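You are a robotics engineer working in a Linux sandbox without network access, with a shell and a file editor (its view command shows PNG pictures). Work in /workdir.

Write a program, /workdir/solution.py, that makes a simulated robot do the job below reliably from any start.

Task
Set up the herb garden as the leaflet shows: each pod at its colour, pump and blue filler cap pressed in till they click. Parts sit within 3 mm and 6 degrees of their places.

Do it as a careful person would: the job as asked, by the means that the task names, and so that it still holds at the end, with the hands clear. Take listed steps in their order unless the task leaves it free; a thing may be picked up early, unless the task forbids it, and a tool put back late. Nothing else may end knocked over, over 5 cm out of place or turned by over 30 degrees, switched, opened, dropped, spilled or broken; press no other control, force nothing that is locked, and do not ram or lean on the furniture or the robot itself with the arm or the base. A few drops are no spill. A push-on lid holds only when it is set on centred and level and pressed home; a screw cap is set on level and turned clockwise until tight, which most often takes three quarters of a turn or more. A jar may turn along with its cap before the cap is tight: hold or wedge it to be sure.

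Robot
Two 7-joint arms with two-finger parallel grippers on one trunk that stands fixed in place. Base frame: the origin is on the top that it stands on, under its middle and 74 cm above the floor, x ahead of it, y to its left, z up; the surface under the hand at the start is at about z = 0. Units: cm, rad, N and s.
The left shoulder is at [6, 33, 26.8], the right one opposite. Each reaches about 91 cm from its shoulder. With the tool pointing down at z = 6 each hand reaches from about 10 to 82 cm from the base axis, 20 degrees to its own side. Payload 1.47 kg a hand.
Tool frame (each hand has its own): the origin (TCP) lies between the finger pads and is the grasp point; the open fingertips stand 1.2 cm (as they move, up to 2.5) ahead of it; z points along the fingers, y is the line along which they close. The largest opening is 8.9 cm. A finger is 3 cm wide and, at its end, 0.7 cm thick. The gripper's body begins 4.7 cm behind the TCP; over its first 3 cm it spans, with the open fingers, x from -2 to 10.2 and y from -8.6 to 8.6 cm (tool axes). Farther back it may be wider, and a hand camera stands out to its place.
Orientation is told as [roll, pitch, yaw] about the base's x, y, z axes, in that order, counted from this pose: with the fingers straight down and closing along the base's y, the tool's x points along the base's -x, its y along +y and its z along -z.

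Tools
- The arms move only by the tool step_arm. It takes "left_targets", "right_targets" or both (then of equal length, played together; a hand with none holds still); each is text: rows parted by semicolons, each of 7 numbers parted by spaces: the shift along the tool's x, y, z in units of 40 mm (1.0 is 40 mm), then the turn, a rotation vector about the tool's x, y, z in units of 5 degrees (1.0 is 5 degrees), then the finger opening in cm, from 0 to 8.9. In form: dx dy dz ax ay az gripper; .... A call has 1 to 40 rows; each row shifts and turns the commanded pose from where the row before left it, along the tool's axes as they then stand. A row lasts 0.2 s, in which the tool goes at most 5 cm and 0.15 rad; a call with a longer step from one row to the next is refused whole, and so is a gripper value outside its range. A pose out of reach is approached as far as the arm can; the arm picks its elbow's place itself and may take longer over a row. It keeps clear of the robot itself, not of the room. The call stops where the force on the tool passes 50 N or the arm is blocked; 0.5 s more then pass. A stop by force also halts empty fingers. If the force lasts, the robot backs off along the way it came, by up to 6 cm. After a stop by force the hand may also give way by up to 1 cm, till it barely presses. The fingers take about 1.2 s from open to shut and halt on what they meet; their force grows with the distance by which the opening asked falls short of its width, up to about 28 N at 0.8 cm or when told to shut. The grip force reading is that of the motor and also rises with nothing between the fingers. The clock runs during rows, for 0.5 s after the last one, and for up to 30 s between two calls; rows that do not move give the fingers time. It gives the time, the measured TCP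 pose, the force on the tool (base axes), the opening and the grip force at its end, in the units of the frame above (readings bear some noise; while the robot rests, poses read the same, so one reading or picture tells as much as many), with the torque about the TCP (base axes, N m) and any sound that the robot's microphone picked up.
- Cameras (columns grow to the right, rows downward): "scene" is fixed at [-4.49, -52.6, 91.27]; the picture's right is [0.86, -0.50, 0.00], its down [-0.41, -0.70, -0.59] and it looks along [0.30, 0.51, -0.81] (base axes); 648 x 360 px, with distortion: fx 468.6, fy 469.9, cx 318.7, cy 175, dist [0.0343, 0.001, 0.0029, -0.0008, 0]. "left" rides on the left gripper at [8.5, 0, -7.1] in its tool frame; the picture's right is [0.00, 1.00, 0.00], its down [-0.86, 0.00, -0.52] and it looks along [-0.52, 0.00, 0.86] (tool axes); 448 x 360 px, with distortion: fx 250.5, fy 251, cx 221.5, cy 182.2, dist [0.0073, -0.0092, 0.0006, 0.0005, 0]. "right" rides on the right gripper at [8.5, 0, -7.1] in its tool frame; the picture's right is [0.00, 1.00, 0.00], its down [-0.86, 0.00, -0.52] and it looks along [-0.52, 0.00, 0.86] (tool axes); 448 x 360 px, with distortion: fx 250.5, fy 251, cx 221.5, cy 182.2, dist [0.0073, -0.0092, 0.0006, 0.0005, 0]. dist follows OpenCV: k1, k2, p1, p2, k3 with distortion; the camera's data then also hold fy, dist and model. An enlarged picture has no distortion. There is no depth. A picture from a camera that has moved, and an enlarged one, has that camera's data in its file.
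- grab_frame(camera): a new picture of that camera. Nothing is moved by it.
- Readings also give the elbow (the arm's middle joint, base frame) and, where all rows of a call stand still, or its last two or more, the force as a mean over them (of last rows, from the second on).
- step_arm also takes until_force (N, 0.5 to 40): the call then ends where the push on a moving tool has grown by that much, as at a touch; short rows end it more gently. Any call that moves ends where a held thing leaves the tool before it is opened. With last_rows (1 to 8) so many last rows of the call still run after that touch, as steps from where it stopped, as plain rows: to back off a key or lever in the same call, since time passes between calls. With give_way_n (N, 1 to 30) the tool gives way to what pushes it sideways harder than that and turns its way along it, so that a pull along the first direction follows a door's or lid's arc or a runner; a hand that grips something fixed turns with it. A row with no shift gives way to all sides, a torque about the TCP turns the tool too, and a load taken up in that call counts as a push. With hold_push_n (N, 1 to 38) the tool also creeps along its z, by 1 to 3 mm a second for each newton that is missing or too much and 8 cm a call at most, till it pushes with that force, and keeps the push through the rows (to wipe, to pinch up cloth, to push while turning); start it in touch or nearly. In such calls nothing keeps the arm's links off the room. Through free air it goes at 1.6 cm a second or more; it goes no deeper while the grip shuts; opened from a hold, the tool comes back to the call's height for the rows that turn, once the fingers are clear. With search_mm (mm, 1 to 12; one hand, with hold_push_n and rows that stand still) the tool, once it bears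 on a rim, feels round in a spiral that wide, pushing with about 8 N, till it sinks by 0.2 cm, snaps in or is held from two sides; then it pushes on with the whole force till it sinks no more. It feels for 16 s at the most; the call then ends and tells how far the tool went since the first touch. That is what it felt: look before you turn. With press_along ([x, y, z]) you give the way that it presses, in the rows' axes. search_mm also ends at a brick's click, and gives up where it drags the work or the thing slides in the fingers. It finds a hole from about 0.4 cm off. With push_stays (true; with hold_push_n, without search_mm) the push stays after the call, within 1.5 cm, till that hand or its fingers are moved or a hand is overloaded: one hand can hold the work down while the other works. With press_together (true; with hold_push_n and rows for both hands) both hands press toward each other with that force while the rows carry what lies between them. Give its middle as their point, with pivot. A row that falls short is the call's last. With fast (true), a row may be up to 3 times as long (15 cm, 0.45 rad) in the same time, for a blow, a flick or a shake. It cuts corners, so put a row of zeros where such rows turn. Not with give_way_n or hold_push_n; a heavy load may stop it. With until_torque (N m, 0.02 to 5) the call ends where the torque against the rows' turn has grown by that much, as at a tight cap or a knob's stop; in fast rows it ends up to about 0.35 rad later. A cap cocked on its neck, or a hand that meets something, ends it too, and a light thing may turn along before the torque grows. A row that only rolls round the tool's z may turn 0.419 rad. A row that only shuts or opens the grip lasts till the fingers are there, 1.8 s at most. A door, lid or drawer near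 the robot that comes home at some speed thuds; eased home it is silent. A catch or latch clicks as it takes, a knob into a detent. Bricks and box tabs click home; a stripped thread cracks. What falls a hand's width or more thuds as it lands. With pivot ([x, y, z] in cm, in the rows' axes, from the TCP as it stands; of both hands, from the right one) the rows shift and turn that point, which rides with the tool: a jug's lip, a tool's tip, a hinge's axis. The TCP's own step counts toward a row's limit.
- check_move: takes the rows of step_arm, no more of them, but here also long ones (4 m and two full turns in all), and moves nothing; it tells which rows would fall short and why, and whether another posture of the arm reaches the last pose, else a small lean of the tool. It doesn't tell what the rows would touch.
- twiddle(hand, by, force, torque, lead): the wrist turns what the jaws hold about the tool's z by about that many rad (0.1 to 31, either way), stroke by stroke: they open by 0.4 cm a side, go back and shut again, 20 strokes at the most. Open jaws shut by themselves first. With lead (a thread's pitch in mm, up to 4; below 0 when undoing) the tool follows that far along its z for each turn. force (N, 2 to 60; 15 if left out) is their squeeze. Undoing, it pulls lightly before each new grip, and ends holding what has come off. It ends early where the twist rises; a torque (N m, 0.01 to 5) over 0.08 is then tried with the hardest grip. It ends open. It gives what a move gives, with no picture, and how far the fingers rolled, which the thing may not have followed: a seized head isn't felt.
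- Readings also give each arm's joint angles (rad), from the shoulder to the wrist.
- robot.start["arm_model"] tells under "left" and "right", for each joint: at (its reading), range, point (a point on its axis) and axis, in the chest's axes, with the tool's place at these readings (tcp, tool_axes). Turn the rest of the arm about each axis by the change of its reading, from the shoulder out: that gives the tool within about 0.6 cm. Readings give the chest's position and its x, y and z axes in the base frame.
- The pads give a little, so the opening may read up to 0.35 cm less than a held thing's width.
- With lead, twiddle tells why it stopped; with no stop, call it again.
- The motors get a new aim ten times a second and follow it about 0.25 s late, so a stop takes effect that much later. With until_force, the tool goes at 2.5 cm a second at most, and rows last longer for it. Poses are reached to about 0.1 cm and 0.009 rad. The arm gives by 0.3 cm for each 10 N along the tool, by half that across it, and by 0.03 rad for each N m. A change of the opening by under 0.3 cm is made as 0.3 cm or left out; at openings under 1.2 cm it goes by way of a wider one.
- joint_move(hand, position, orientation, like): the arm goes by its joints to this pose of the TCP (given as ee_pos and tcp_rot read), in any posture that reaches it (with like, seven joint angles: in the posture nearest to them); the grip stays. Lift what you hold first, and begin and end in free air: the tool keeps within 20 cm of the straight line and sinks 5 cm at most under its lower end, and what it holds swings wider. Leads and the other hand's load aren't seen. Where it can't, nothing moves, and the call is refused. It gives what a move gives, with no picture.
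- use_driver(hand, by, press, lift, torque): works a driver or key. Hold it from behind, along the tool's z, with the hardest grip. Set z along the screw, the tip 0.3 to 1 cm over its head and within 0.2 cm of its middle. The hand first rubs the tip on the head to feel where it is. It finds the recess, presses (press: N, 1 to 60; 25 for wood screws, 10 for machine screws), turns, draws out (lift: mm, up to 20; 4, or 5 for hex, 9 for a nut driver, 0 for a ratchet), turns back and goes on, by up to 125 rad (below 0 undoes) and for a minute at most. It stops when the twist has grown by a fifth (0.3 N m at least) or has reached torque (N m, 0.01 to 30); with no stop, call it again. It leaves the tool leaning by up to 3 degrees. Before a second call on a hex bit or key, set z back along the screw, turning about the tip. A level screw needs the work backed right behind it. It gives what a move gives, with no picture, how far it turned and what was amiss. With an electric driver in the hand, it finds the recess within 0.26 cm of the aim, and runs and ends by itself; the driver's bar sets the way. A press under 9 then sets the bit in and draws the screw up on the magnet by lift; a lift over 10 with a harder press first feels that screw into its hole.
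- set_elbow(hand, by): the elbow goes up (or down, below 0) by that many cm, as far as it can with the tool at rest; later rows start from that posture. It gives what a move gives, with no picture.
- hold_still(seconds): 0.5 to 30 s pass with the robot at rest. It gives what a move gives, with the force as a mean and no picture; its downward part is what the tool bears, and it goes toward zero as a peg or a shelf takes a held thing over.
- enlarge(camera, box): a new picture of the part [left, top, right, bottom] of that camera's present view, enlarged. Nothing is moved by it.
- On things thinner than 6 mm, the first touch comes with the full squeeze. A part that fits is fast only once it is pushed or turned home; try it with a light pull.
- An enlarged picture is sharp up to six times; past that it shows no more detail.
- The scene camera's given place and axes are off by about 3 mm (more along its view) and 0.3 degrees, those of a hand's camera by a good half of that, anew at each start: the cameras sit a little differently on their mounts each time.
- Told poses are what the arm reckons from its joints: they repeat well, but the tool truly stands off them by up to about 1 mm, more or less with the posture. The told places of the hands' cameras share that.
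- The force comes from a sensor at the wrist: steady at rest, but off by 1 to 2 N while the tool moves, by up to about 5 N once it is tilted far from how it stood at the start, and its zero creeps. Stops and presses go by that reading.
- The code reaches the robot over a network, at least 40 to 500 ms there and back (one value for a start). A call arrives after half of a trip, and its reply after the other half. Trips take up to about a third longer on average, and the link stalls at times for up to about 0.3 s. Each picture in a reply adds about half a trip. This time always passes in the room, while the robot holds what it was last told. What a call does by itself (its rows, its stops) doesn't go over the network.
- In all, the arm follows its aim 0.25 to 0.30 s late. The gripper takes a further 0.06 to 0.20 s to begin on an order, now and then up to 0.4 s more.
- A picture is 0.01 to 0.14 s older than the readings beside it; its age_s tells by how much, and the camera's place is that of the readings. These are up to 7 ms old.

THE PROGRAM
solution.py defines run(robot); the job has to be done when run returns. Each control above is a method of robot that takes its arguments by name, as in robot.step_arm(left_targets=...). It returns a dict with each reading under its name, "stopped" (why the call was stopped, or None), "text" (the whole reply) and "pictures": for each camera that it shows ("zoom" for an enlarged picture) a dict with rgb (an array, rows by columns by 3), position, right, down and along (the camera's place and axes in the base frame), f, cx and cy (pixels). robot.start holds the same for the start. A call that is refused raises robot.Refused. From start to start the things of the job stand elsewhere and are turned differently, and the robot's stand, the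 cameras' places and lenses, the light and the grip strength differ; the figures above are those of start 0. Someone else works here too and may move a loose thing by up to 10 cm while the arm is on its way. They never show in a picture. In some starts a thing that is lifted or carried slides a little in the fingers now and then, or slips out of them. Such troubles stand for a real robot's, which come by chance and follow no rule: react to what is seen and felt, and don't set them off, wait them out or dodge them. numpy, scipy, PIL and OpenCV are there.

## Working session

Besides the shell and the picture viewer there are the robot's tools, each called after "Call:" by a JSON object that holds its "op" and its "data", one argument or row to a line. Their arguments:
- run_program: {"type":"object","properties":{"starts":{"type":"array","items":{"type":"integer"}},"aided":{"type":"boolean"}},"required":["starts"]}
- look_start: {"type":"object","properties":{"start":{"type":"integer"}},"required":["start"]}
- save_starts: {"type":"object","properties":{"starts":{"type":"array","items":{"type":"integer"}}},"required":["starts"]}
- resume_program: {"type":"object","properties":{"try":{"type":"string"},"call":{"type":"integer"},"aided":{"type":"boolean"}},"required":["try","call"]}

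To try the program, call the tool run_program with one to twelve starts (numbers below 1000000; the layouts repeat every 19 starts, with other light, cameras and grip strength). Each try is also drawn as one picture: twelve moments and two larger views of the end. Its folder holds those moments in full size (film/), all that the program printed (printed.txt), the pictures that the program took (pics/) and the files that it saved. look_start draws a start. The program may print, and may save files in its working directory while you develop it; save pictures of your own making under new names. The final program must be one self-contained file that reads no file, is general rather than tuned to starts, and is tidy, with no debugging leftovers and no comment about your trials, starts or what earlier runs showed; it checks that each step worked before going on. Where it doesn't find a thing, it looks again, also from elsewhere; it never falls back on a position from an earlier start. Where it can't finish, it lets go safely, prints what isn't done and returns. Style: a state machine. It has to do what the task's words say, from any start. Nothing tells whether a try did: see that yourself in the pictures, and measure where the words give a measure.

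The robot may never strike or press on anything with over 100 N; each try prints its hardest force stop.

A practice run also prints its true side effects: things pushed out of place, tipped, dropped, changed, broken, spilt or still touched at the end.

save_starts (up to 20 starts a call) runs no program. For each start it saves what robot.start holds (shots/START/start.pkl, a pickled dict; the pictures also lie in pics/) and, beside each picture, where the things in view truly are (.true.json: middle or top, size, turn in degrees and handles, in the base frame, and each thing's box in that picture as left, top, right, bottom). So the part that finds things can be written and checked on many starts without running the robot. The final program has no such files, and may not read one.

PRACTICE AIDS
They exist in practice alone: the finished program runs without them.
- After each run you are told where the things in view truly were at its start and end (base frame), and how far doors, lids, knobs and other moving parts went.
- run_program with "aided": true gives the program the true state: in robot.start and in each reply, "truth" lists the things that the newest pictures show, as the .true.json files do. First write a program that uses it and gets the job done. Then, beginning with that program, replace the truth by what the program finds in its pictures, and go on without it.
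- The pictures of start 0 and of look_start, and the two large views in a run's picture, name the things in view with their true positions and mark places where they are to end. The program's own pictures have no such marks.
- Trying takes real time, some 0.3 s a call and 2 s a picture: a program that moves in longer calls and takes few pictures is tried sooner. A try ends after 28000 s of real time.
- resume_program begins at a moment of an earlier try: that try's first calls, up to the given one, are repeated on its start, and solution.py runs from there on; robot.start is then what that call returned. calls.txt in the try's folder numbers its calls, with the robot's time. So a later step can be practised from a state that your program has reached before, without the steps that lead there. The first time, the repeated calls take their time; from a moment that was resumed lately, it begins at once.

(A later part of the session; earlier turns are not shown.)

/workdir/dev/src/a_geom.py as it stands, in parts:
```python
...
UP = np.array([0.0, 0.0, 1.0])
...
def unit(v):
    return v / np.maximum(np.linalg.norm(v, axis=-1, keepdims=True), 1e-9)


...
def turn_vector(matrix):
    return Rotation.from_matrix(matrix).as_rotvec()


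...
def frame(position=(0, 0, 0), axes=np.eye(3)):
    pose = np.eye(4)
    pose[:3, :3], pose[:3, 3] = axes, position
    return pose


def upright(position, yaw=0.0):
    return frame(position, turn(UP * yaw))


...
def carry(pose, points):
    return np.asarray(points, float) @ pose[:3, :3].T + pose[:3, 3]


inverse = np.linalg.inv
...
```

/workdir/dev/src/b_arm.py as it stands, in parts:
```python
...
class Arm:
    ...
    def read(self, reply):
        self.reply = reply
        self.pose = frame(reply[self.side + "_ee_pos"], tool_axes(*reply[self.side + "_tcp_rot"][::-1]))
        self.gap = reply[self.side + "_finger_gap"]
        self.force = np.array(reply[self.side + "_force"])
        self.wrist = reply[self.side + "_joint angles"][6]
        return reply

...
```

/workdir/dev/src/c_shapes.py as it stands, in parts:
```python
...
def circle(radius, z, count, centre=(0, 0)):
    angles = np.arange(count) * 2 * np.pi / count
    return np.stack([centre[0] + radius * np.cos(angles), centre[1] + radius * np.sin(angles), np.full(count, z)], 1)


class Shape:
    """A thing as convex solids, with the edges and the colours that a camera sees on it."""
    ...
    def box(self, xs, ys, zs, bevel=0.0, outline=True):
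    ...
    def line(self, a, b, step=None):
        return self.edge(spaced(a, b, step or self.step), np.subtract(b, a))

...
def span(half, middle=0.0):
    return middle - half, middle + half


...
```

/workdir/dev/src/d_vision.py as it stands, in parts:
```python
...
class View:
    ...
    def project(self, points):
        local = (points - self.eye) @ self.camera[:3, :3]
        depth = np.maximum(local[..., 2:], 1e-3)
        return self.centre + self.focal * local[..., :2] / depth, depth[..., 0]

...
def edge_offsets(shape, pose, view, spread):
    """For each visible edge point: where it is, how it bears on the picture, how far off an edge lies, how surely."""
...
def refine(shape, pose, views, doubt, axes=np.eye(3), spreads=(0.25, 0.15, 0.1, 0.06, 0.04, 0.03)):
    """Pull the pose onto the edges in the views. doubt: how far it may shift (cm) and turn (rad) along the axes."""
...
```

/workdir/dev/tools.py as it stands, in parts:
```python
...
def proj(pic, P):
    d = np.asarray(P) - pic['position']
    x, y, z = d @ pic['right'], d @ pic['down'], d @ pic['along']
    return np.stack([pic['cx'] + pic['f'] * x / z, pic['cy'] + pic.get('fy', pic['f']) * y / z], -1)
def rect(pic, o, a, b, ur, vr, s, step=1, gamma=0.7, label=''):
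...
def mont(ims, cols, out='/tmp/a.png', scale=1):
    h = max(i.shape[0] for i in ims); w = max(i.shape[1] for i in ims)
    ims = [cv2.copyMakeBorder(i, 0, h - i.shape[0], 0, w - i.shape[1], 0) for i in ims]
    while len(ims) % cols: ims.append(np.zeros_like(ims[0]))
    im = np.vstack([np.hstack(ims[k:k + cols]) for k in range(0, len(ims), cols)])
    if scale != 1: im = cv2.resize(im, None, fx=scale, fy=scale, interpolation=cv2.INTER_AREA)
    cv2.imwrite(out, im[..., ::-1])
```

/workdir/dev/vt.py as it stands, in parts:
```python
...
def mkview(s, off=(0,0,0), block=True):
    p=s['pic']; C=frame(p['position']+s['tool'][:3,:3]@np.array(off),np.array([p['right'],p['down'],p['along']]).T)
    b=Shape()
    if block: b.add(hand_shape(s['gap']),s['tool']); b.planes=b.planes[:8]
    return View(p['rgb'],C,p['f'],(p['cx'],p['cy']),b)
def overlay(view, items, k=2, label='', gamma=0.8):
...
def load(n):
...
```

View /tmp/a.png

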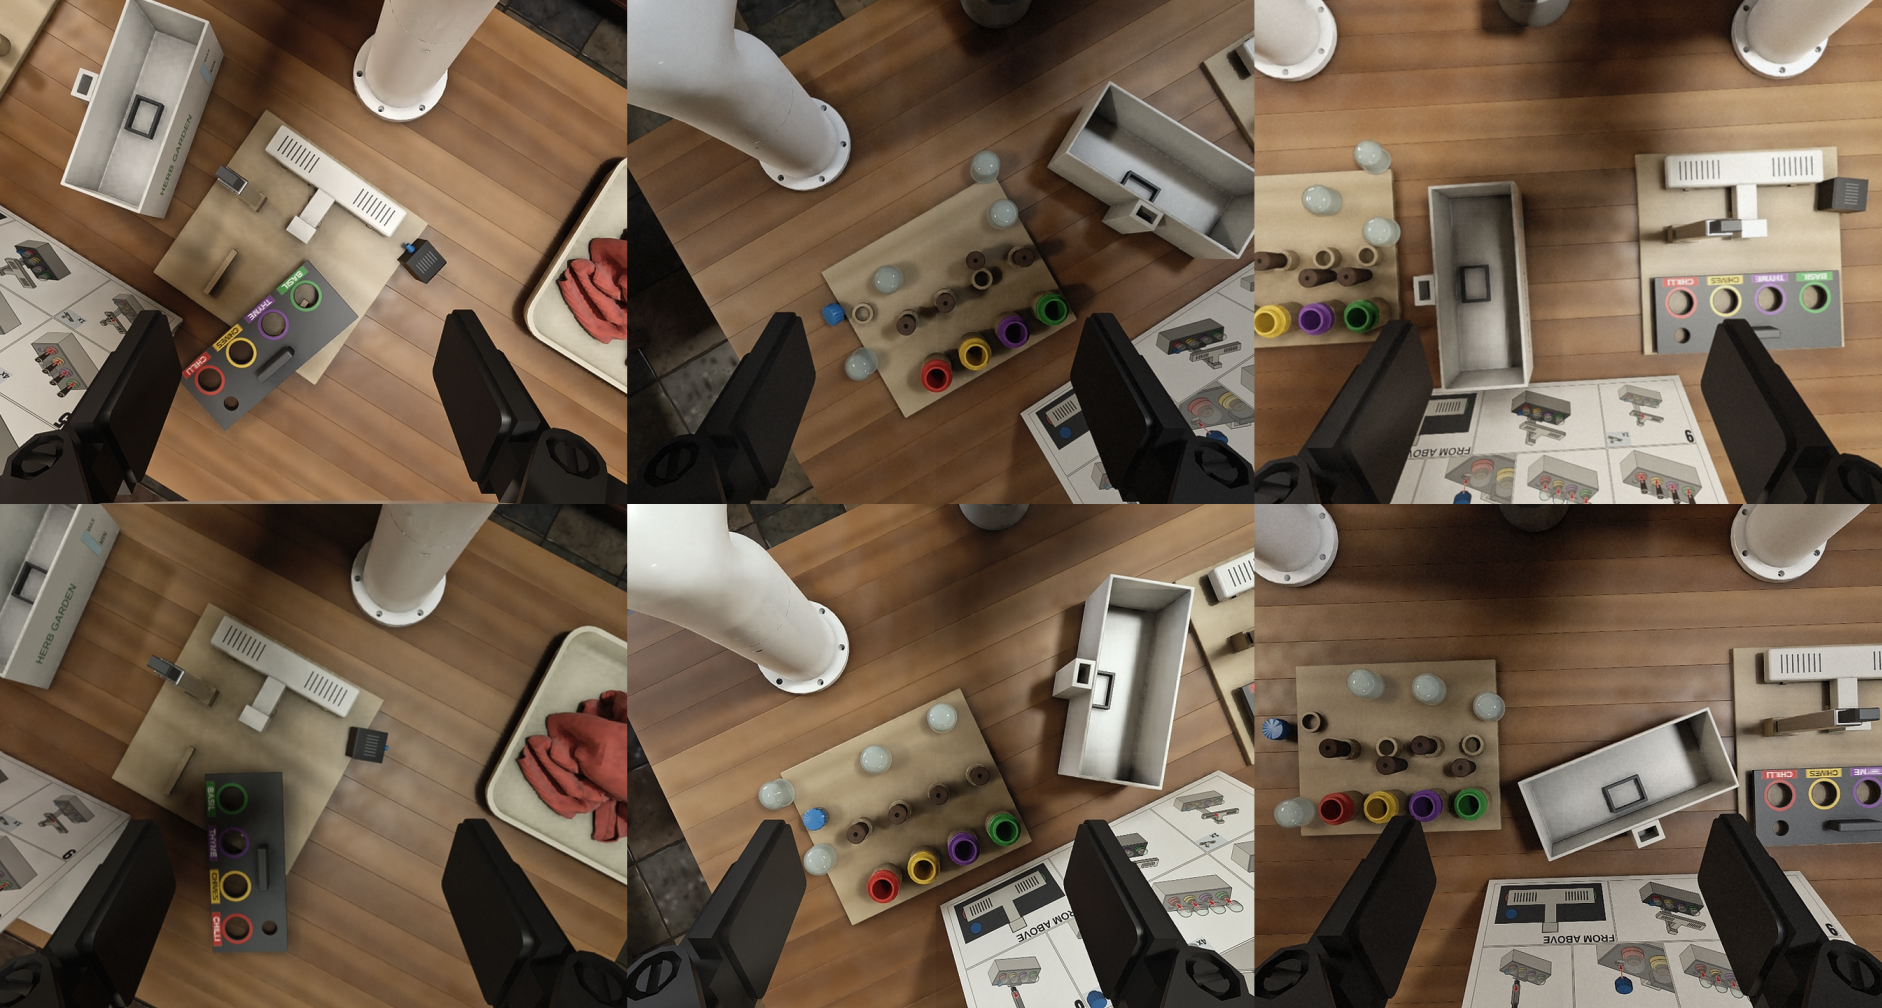

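```bash
cd /workdir/dev && cat > /tmp/t1.py <<'E'
exec(open('/workdir/dev/vt.py').read())
ims=[]
for n,tag in ((21,'tray'),(33,'board')):
    s=load(n)[tag]; v=mkview(s); k=3
    im=cv2.resize((255*(v.rgb/255.)**0.5).astype(np.uint8),None,fx=k,fy=k,interpolation=cv2.INTER_CUBIC)
    g=s['gap']/2
    for side in(-1,1):
        for a,b in (((1.5,g,1.2),(-1.5,g,1.2)),((-1.5,g,1.2),(-1.5,g,-3)),((1.5,g,1.2),(1.5,g+.7,1.2)),((1.5,g+.7,1.2),(1.5,g+.7,-1)),((1.5,g,1.2),(1.5,g,-3))):
            p=(v.project(carry(s['tool'],np.array([a,b])*[1,side,1]))[0]+.5)*k-.5
            cv2.line(im,tuple(p[0].astype(int)),tuple(p[1].astype(int)),(0,255,0),1)
    ims+= [im[430*k:,30*k:290*k], im[430*k:,600*k:860*k]]
mont(ims[:3],3,scale=0.8)
E
python /tmp/t1.py
```

```text
(no output)
```

View /tmp/a.png

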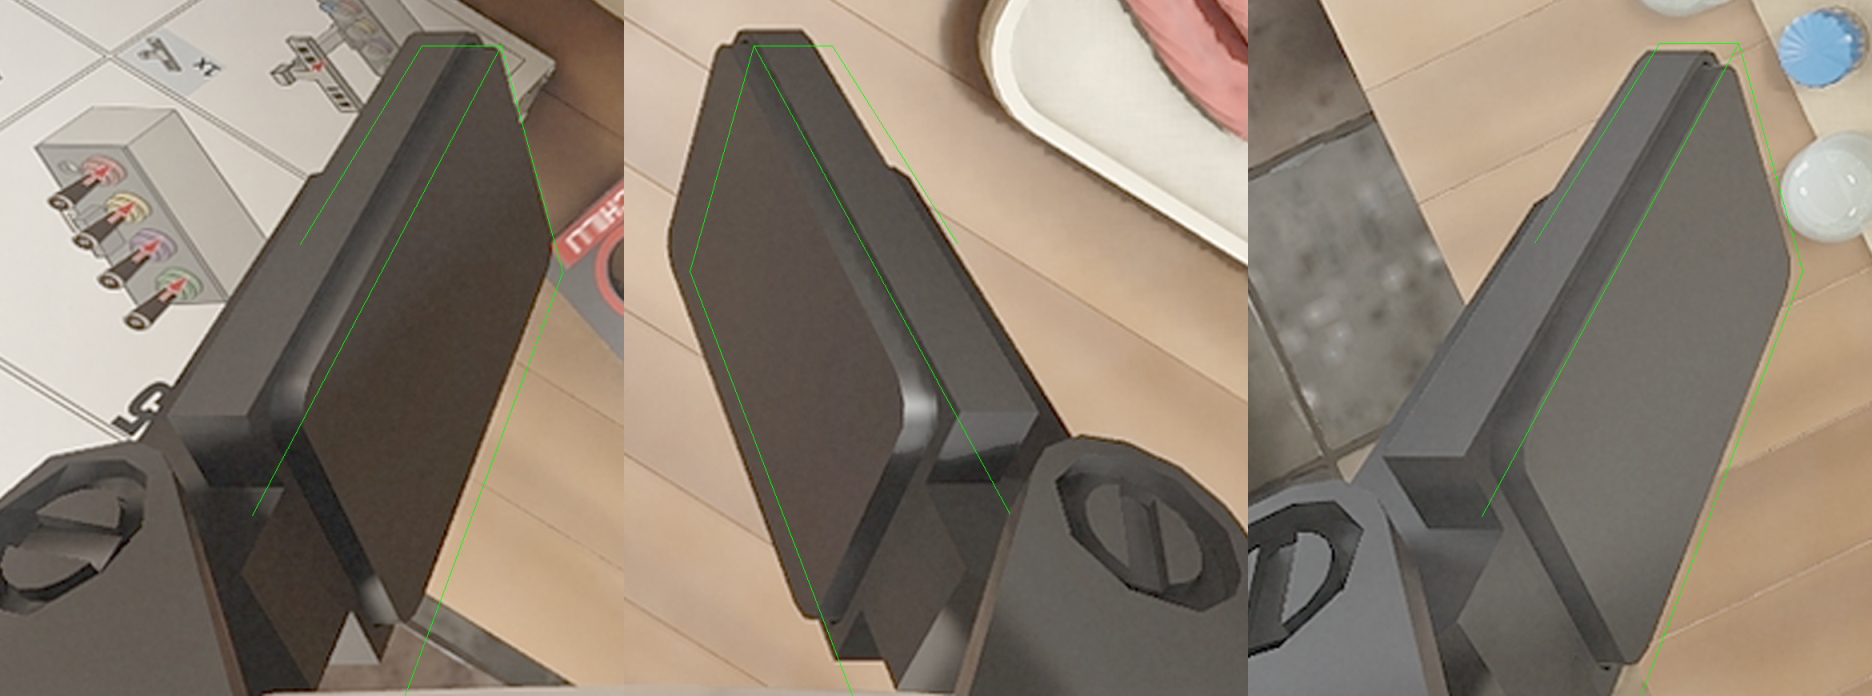

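```bash
cd /workdir/dev && cat > /tmp/cal.py <<'E'
exec(open('/workdir/dev/vt.py').read())
np.set_printoptions(precision=3,suppress=True,linewidth=150)
# lines: (x, y beyond the pad's face, z) pairs
LINES=np.array([[(1.0,0,1.15),(-1.0,0,1.15)],[(-1.4,0,0.7),(-1.4,0,-2.3)],[(1.5,.3,1.25),(1.5,.6,1.25)],[(1.4,.7,1.0),(1.4,.7,0.3)],[(1.0,1.0,-0.6),(1.0,1.0,-2.0)]],float)
def fshape(gap,L):
    s=Shape(0.1)
    for side in(-1,1):
        for a,b in L: s.line((a+[0,gap/2,0])*[1,side,1],(b+[0,gap/2,0])*[1,side,1],0.1 if abs(a[1]-b[1])<.1 else .04)
    s.box(span(.01,8.5),span(.01),span(.01,-7.1),outline=False); s.planes[...,3]+=50
    return s
def fit(s,L,v,rot=0.003):
    sh=fshape(s['gap'],L); T=s['tool']
    F=refine(sh,T,[v],[.25,.25,.25,rot,rot,rot],T[:3,:3],(0.25,0.15,0.08,0.04,0.02))
    return sh,F
data=[(n,tag,load(n)[tag]) for n in range(19,38) for tag in('board','tank','tray')]
views=[mkview(s,block=False) for _,_,s in data]
L=LINES.copy()
for it in range(5):
    offs=[];A=[[] for _ in L]
    for (n,tag,s),v in zip(data,views):
        sh,F=fit(s,L,v); K=inverse(F)@s['tool']; offs.append(np.r_[carry(K,[8.5,0,-7.1])-[8.5,0,-7.1],turn_vector(K[:3,:3])])
        pts,b,o,w=edge_offsets(sh,F,v,0.05)
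        loc=carry(inverse(F),pts); b=b@F[:3,:3]; sg=np.sign(loc[:,1]); loc[:,1]=abs(loc[:,1])-s['gap']/2; b[:,1]*=sg
        for p,bb,oo,ww in zip(loc,b,o,w):
            for k,(a,c) in enumerate(L):
                t=(p-a)@(c-a)/((c-a)@(c-a))
                if np.linalg.norm(a+t*(c-a)-p)<1e-4: A[k].append(np.r_[t,bb*oo/(bb@bb),ww])
    offs=np.array(offs); wt=np.array([2 if t=='board' else 1 for _,t,_ in data]); mean=np.average(offs,0,wt)
    print('mean',mean,'std',offs.std(0))
    for k in range(len(L)):
        a=np.array(A[k]); X=np.c_[1-a[:,0],a[:,0]]*a[:,4:]; d=np.linalg.lstsq(X,a[:,1:4]*a[:,4:],rcond=None)[0]
        if k==2: d[:]=d.mean(0)
        L[k]+=d-mean[:3]
        if it==4: print(k,'res',np.sqrt(np.average((a[:,1:4]**2).sum(1),weights=a[:,4])).round(3),'w',a[:,4].mean().round(2))
print(L.round(3).tolist())
o=offs.reshape(19,3,6); print('tank-tray repeat',(o[:,1]-o[:,2]).std(0),np.abs(o[:,1]-o[:,2]).max(0)); print('left',o[:,2].mean(0),'right',o[:,0].mean(0)); print(np.unique([s['gap'] for _,_,s in data]))
E
python /tmp/cal.py
```

```text
mean [-0.047  0.054  0.061 -0.     0.     0.   ] std [0.164 0.085 0.194 0.001 0.    0.001]
mean [-0.112  0.054  0.105 -0.     0.    -0.   ] std [0.162 0.084 0.192 0.001 0.    0.001]
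mean [-0.116  0.053  0.108 -0.     0.     0.   ] std [0.161 0.083 0.189 0.001 0.    0.001]
mean [-0.104  0.053  0.101 -0.     0.    -0.   ] std [0.159 0.082 0.187 0.001 0.    0.001]
mean [-0.106  0.054  0.104 -0.     0.    -0.   ] std [0.16  0.082 0.185 0.001 0.    0.001]
0 res 0.007 w 0.95
1 res 0.009 w 0.95
2 res 0.017 w 0.91
3 res 0.023 w 0.84
4 res 0.048 w 0.52
[[[1.485, -0.285, 0.679], [-0.515, -0.282, 0.678]], [[-0.906, -0.25, 0.22], [-0.906, -0.249, -2.78]], [[1.924, 0.032, 0.718], [1.924, 0.332, 0.718]], [[1.913, 0.474, 0.518], [1.912, 0.474, -0.183]], [[1.543, 0.811, -1.08], [1.538, 0.804, -2.48]]]
tank-tray repeat [0.026 0.03  0.026 0.001 0.    0.001] [0.052 0.092 0.06  0.002 0.    0.002]
left [-0.137  0.072  0.142  0.     0.    -0.   ] right [-0.076  0.047  0.066  0.     0.    -0.   ]
[8.87 8.88 8.89]
```

```bash
cd /workdir/dev && python - <<'E'
s=open('/tmp/cal.py').read()
s=s.replace("L[k]+=d-mean[:3]","L[k]+=d-mean[:3]*[1,0,1]")
s=s.replace("[.25,.25,.25,rot,rot,rot],T[:3,:3]","[.12,.12,.3,rot,rot,rot],v.camera[:3,:3]")
s=s.replace(",[(1.0,1.0,-0.6),(1.0,1.0,-2.0)]]",",[(1.5,0.72,-0.9),(1.5,0.72,-2.2)]]")
s+='''
print('cam frame std',(o[:,[0,2],:3].reshape(-1,3)@np.array([[0,1,0],[-.857,0,-.516],[-.516,0,.857]]).T).std(0))
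ims=[]
for i in (3,5,8):
    s=data[i][2]; sh,F=fit(s,L,views[i]); ims.append(overlay(views[i],[(sh,F)],3,gamma=.5)[1290:,1800:2580])
mont(ims,3,scale=.7)
'''
open('/tmp/cal.py','w').write(s)
E
python /tmp/cal.py
```

```text
mean [-0.049  0.05   0.06  -0.     0.    -0.   ] std [0.16  0.078 0.195 0.001 0.001 0.001]
mean [-0.003  0.05   0.003 -0.     0.    -0.   ] std [0.16  0.077 0.195 0.001 0.001 0.001]
mean [-0.007  0.05   0.002 -0.     0.    -0.   ] std [0.166 0.079 0.196 0.001 0.001 0.001]
mean [-0.011  0.05   0.005 -0.     0.    -0.   ] std [0.158 0.076 0.194 0.001 0.001 0.001]
mean [-0.003  0.05   0.002 -0.    -0.    -0.   ] std [0.159 0.076 0.195 0.001 0.001 0.001]
0 res 0.006 w 0.95
1 res 0.006 w 0.97
2 res 0.009 w 0.95
3 res 0.011 w 0.94
4 res 0.009 w 0.96
[[[1.073, -0.01, 1.083], [-0.927, -0.006, 1.081]], [[-1.33, -0.005, 0.627], [-1.33, -0.006, -2.373]], [[1.544, 0.3, 1.153], [1.544, 0.6, 1.153]], [[1.541, 0.802, 0.922], [1.537, 0.803, 0.217]], [[1.638, 0.809, -0.973], [1.641, 0.813, -2.273]]]
tank-tray repeat [0.028 0.027 0.026 0.001 0.    0.001] [0.049 0.082 0.056 0.002 0.    0.002]
left [-0.031  0.064  0.041 -0.    -0.    -0.001] right [ 0.025  0.045 -0.038 -0.     0.    -0.   ]
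[8.87 8.88 8.89]
cam frame std [0.08  0.093 0.23 ]
```

View /tmp/a.png

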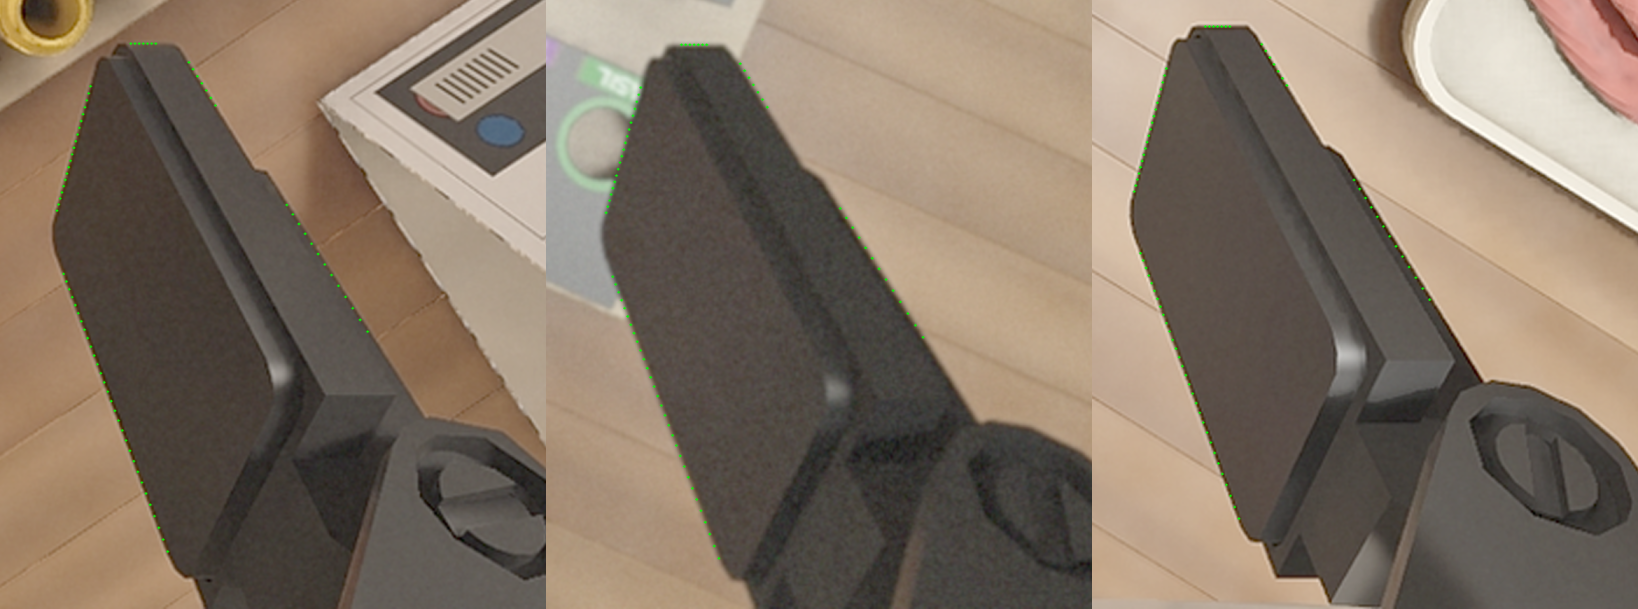

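```bash
cd /workdir/dev && cat >> vt.py <<'E'
FL=np.array([[[1.07,-.008,1.082],[-.93,-.008,1.082]],[[-1.33,-.005,.63],[-1.33,-.005,-2.37]],[[1.544,.3,1.153],[1.544,.6,1.153]],[[1.54,.802,.92],[1.54,.802,.22]],[[1.64,.81,-.97],[1.64,.81,-2.27]]])
def corr_of(s):
    v=mkview(s,block=False); sh=Shape(0.1)
    for side in(-1,1):
        for a,b in FL: sh.line((a+[0,s['gap']/2,0])*[1,side,1],(b+[0,s['gap']/2,0])*[1,side,1],0.1 if abs(a[1]-b[1])<.1 else .04)
    sh.box(span(.01,8.5),span(.01),span(.01,-7.1),outline=False); sh.planes[...,3]+=50
    F=refine(sh,s['tool'],[v],[.12,.12,.3,.003,.003,.003],v.camera[:3,:3],(0.25,0.15,0.08,0.04,0.02))
    return inverse(v.camera)@s['tool']@inverse(F)@v.camera
def cal(n):
    D=load(n)
    if 'cal' not in D:
        D['cal']={'right':corr_of(D['board']),'left':corr_of(D['tray'])}
        for s in [D['board'],D['tank'],D['tray']]+D['close']:
            p=s['pic']; C=frame(p['position'],np.array([p['right'],p['down'],p['along']]).T)@D['cal'][s['side']]
            p['position']=C[:3,3]; p['right'],p['down'],p['along']=C[:3,:3].T
    return D
def tru(D,name,i=0):
    t=[t for t in D['truth'] if name in t['name']][i]; T=upright([*t['centre'][:2],t['foot_top_z'][0]],np.radians(t['yaw']))
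    return T@frame({'tank':[0,-1.2,0],'hood':[0,4.3,0],'deck':[0,0,0.6]}.get(name,[0,0,0]))
E
cat > /tmp/t1.py <<'E'
exec(open('/workdir/dev/vt.py').read())
ims=[]
D=cal(19); g=tru(D,'green'); r=tru(D,'red'); a=unit(r[:3,3]-g[:3,3]); b=np.cross(UP,a); o=(g[:3,3]+r[:3,3])/2
ims.append(rect(D['board']['pic'],[o[0],o[1],.8],a,b,(-15,19),(-21,6),26,label='board z.8'))
D=cal(21); h=tru(D,'hood'); a,b=h[:3,0],h[:3,1]; o=h[:3,3]
ims.append(rect(D['tray']['pic'],[o[0],o[1],.8],a,b,(-17,17),(-13,19),22,label='tray z.8'))
mont(ims,2)
E
python /tmp/t1.py
```

```text
(no output)
```

View /tmp/a.png

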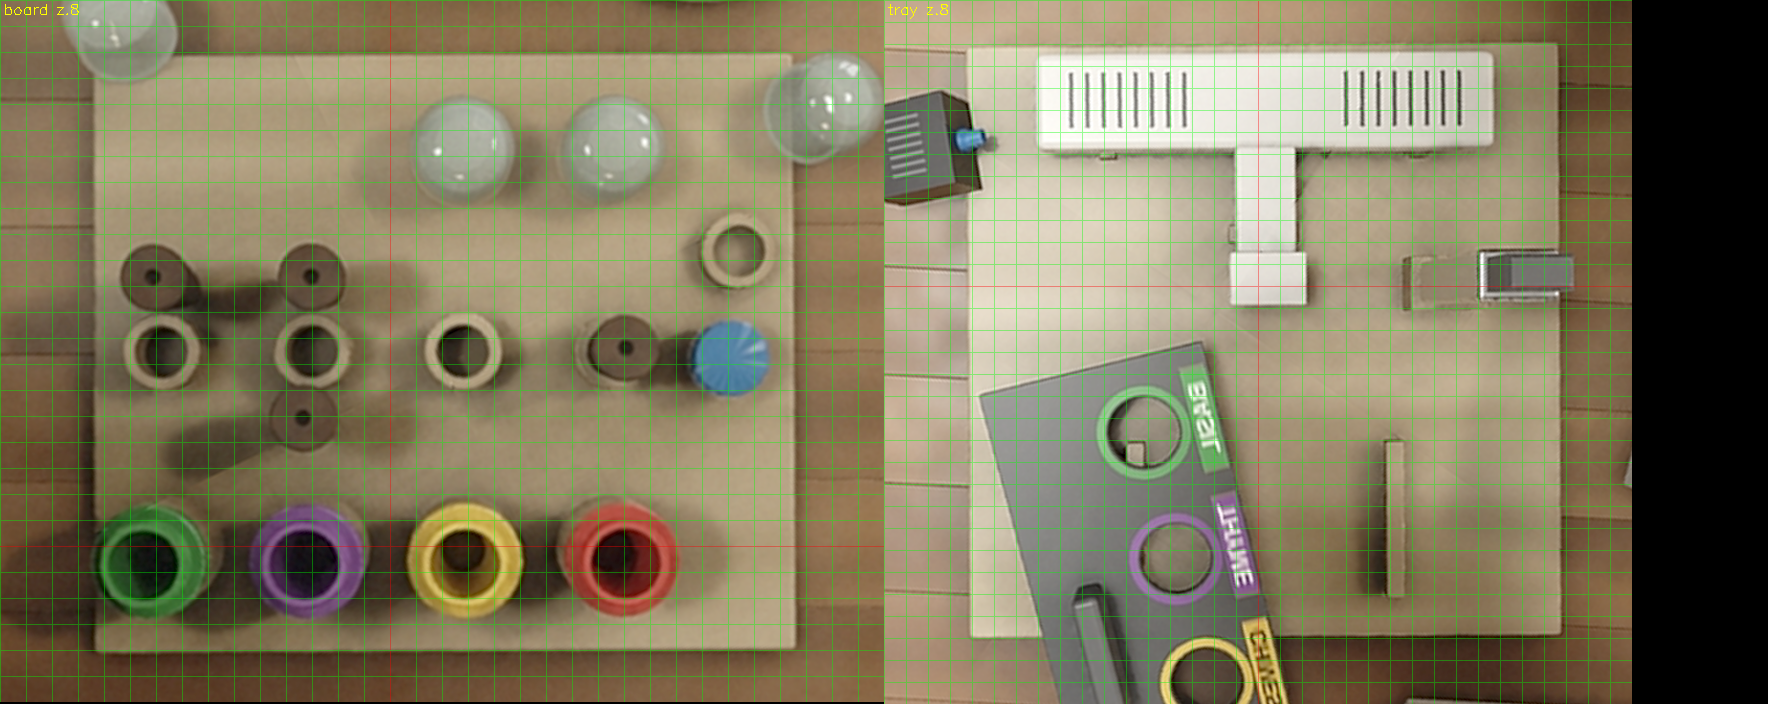

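```bash
cd /workdir/dev && cat > /tmp/t1.py <<'E'
exec(open('/workdir/dev/vt.py').read())
import json
from scipy.optimize import least_squares
j=json.load(open('/workdir/start0/pics/000_scene.json')); print({k:j[k] for k in j})
st=pickle.load(open('/workdir/shots/0/start.pkl','rb')); p=st['pictures']['scene']
px=np.array([(412,3),(357,89),(483,223),(590,124)],float)
K=np.array([[p['f'],0,p['cx']],[0,p['f'],p['cy']],[0,0,1]]); px=cv2.undistortPoints(px[:,None],K,np.array([.0343,.001,.0029,-.0008,0]),P=K)[:,0]
def corners(q):
    x,y,yaw,w,l,lean=q
    return carry(upright([x,y,0],yaw),[(l*np.sin(lean),w/2,l*np.cos(lean)),(0,w/2,0.2),(0,-w/2,0.2),(l*np.sin(lean),-w/2,l*np.cos(lean))])
r=least_squares(lambda q:(proj(p,corners(q))-px).ravel(),[45,0,0,37,33,.5]); print(r.x,r.fun.round(1))
ims=[]
for n in (19,25,36,31):
    s=cal(n)['tank']; ims.append(s['pic']['rgb'][330:].copy())
for q in corners(r.x): cv2.circle(ims[0],tuple((proj(cal(19)['tank']['pic'],q)-[0,330]).astype(int)),4,(255,0,0),-1)
for n in (0,5):
    ims.append(cv2.resize(pickle.load(open(f'/workdir/shots/{n}/start.pkl','rb'))['pictures']['scene']['rgb'],None,fx=1.08,fy=1.08))
mont(ims,2,scale=.8)
E
python /tmp/t1.py
```

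```text
{'position': [-4.49, -52.6, 91.27], 'right': [0.8648, -0.5021, 0.0], 'down': [-0.4053, -0.698, -0.5903], 'along': [0.2964, 0.5105, -0.8072], 'f': 468.6, 'cx': 318.7, 'cy': 175.0, 'fy': 469.9, 'dist': [0.0343, 0.001, 0.0029, -0.0008, 0], 'model': 'radial', 'age_s': 0.021}
[53.29864536 -0.0771713   0.06008098 50.7953691  28.17529328  0.69842049] [ 4.4 -3.1 -3.8  1.4  4.5  0.5 -4.7  1. ]
```

View /tmp/a.png

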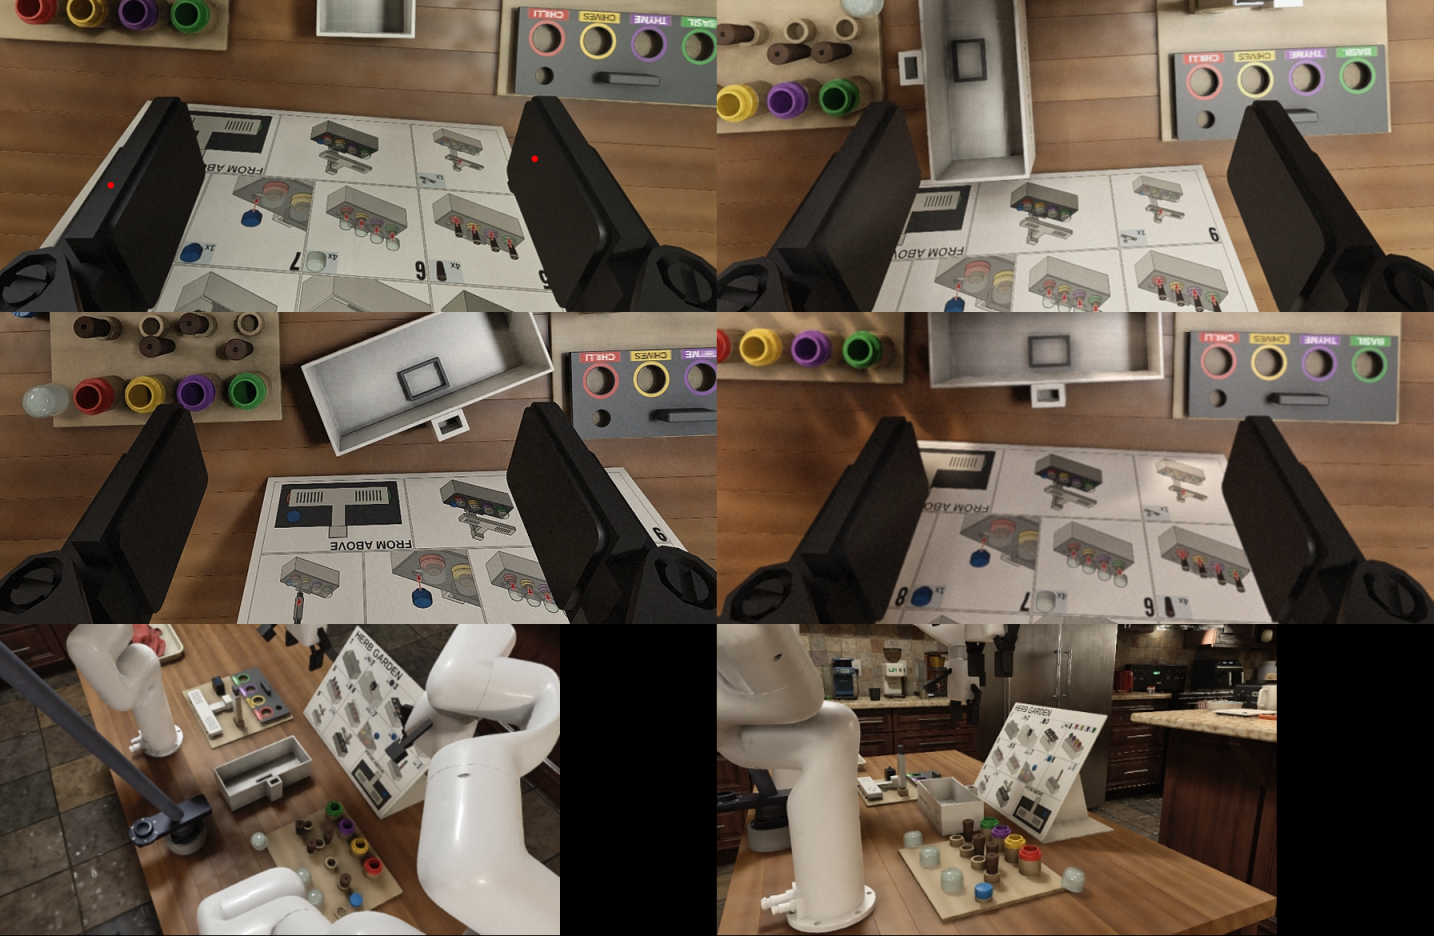

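```bash
cd /workdir/dev && cat > /tmp/t1.py <<'E'
exec(open('/workdir/dev/vt.py').read())
np.set_printoptions(precision=1,suppress=True)
def tri(obs):
    A=np.zeros((3,3));b=np.zeros(3)
    for p,(u,v) in obs:
        d=unit(p['along']+p['right']*(u-p['cx'])/p['f']+p['down']*(v-p['cy'])/p['f']); M=np.eye(3)-np.outer(d,d); A+=M; b+=M@p['position']
    X=np.linalg.solve(A,b); return X,[np.round(proj(p,X)-uv) for p,uv in obs]
D=cal(19); sc=pickle.load(open('/workdir/shots/0/start.pkl','rb'))['pictures']['scene']
print(tri([(D['tank']['pic'],(188,456)),(D['board']['pic'],(564,500))]))
print(tri([(D['tank']['pic'],(629,489)),(D['tray']['pic'],(250,439))]))
print(tri([(D['tank']['pic'],(629,489)),(sc,(353,88))]))
im=cv2.imread('/workdir/runs/008_start0/film/11_382s.png')[...,::-1]; print(im.shape)
mont([cv2.resize(im,None,fx=2,fy=2,interpolation=cv2.INTER_CUBIC)],1)
E
python /tmp/t1.py
```

```text
(array([ 44.7, -20.3,   0.7]), [array([-0.,  0.]), array([-0., -0.])])
(array([47.9, 21.3,  0.7]), [array([-0., -0.]), array([-0.,  0.])])
(array([45.7, 17.5, 10.4]), [array([-3.,  4.]), array([-1., -0.])])
(400, 640, 3)
```

View /tmp/a.png

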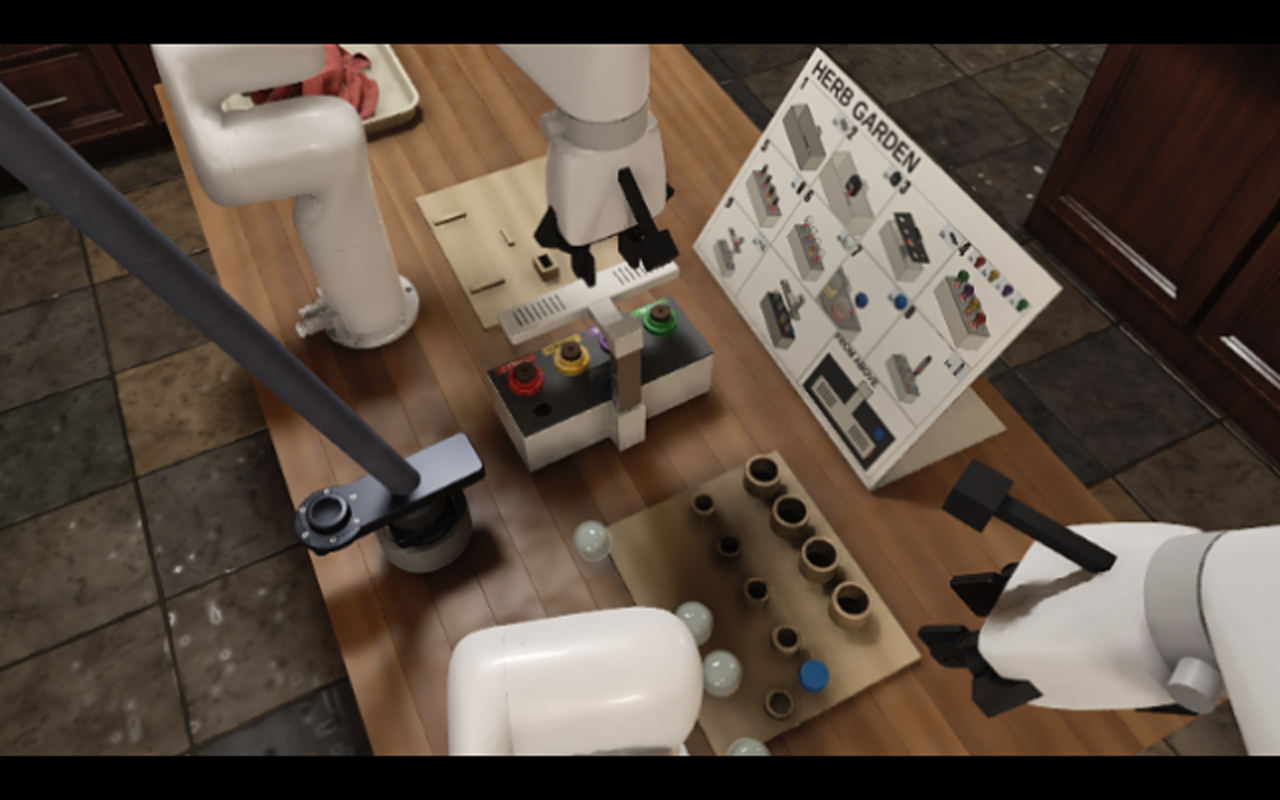

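```bash
cd /workdir/dev && cat > /tmp/t1.py <<'E'
exec(open('/workdir/dev/vt.py').read())
from scipy.optimize import least_squares
np.set_printoptions(precision=2,suppress=True)
p=pickle.load(open('/workdir/shots/0/start.pkl','rb'))['pictures']['scene']
px=(np.array([(819,48),(693,246),(873,490),(1061,288)],float)/2-[0,22])*1.0125
K=np.array([[p['f'],0,p['cx']],[0,p['f'],p['cy']],[0,0,1]]); px=cv2.undistortPoints(px[:,None],K,np.array([.0343,.001,.0029,-.0008,0]),P=K)[:,0]
def corners(q):
    x,y,yaw,w,l,lean=q
    return carry(upright([x,y,0.6],yaw),[(l*np.sin(lean),w/2,l*np.cos(lean)),(0,w/2,0),(0,-w/2,0),(l*np.sin(lean),-w/2,l*np.cos(lean))])
r=least_squares(lambda q:(proj(p,corners(q))-px).ravel(),[45,0,0,37,33,.5]); print(r.x,r.fun.round(1))
# panel lines on the sheet
D=cal(36); 
x,y,yaw,w,l,lean=r.x; T=upright([46.3,.5,.6],-0.077); up=T[:3,:3]@[np.sin(lean),0,np.cos(lean)]
ims=[rect(cal(19)['tank']['pic'],T[:3,3],T[:3,1],up,(-23,23),(-2,26),16,step=2)]
S=pickle.load(open('/workdir/runs/007_start12/shots.pkl','rb'))
ims+=[S[i]['pic']['rgb'] for i in ()]
C=[s for n in (20,23,26) for s in cal(n)['close'] if s['tag']=='dome']
ims2=[(255*(s['pic']['rgb'][60:300,100:340]/255.)**.8).astype(np.uint8) for s in C]
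mont(ims2,6,out='/tmp/b.png'); b=cv2.imread('/tmp/b.png')[...,::-1]
mont([ims[0],b],1)
E
python /tmp/t1.py
```

```text
[47.02  0.23 -0.08 42.16 29.98  0.51] [-0.8  0.   0.7  0.2 -0.8 -0.5  0.8  0.2]
```

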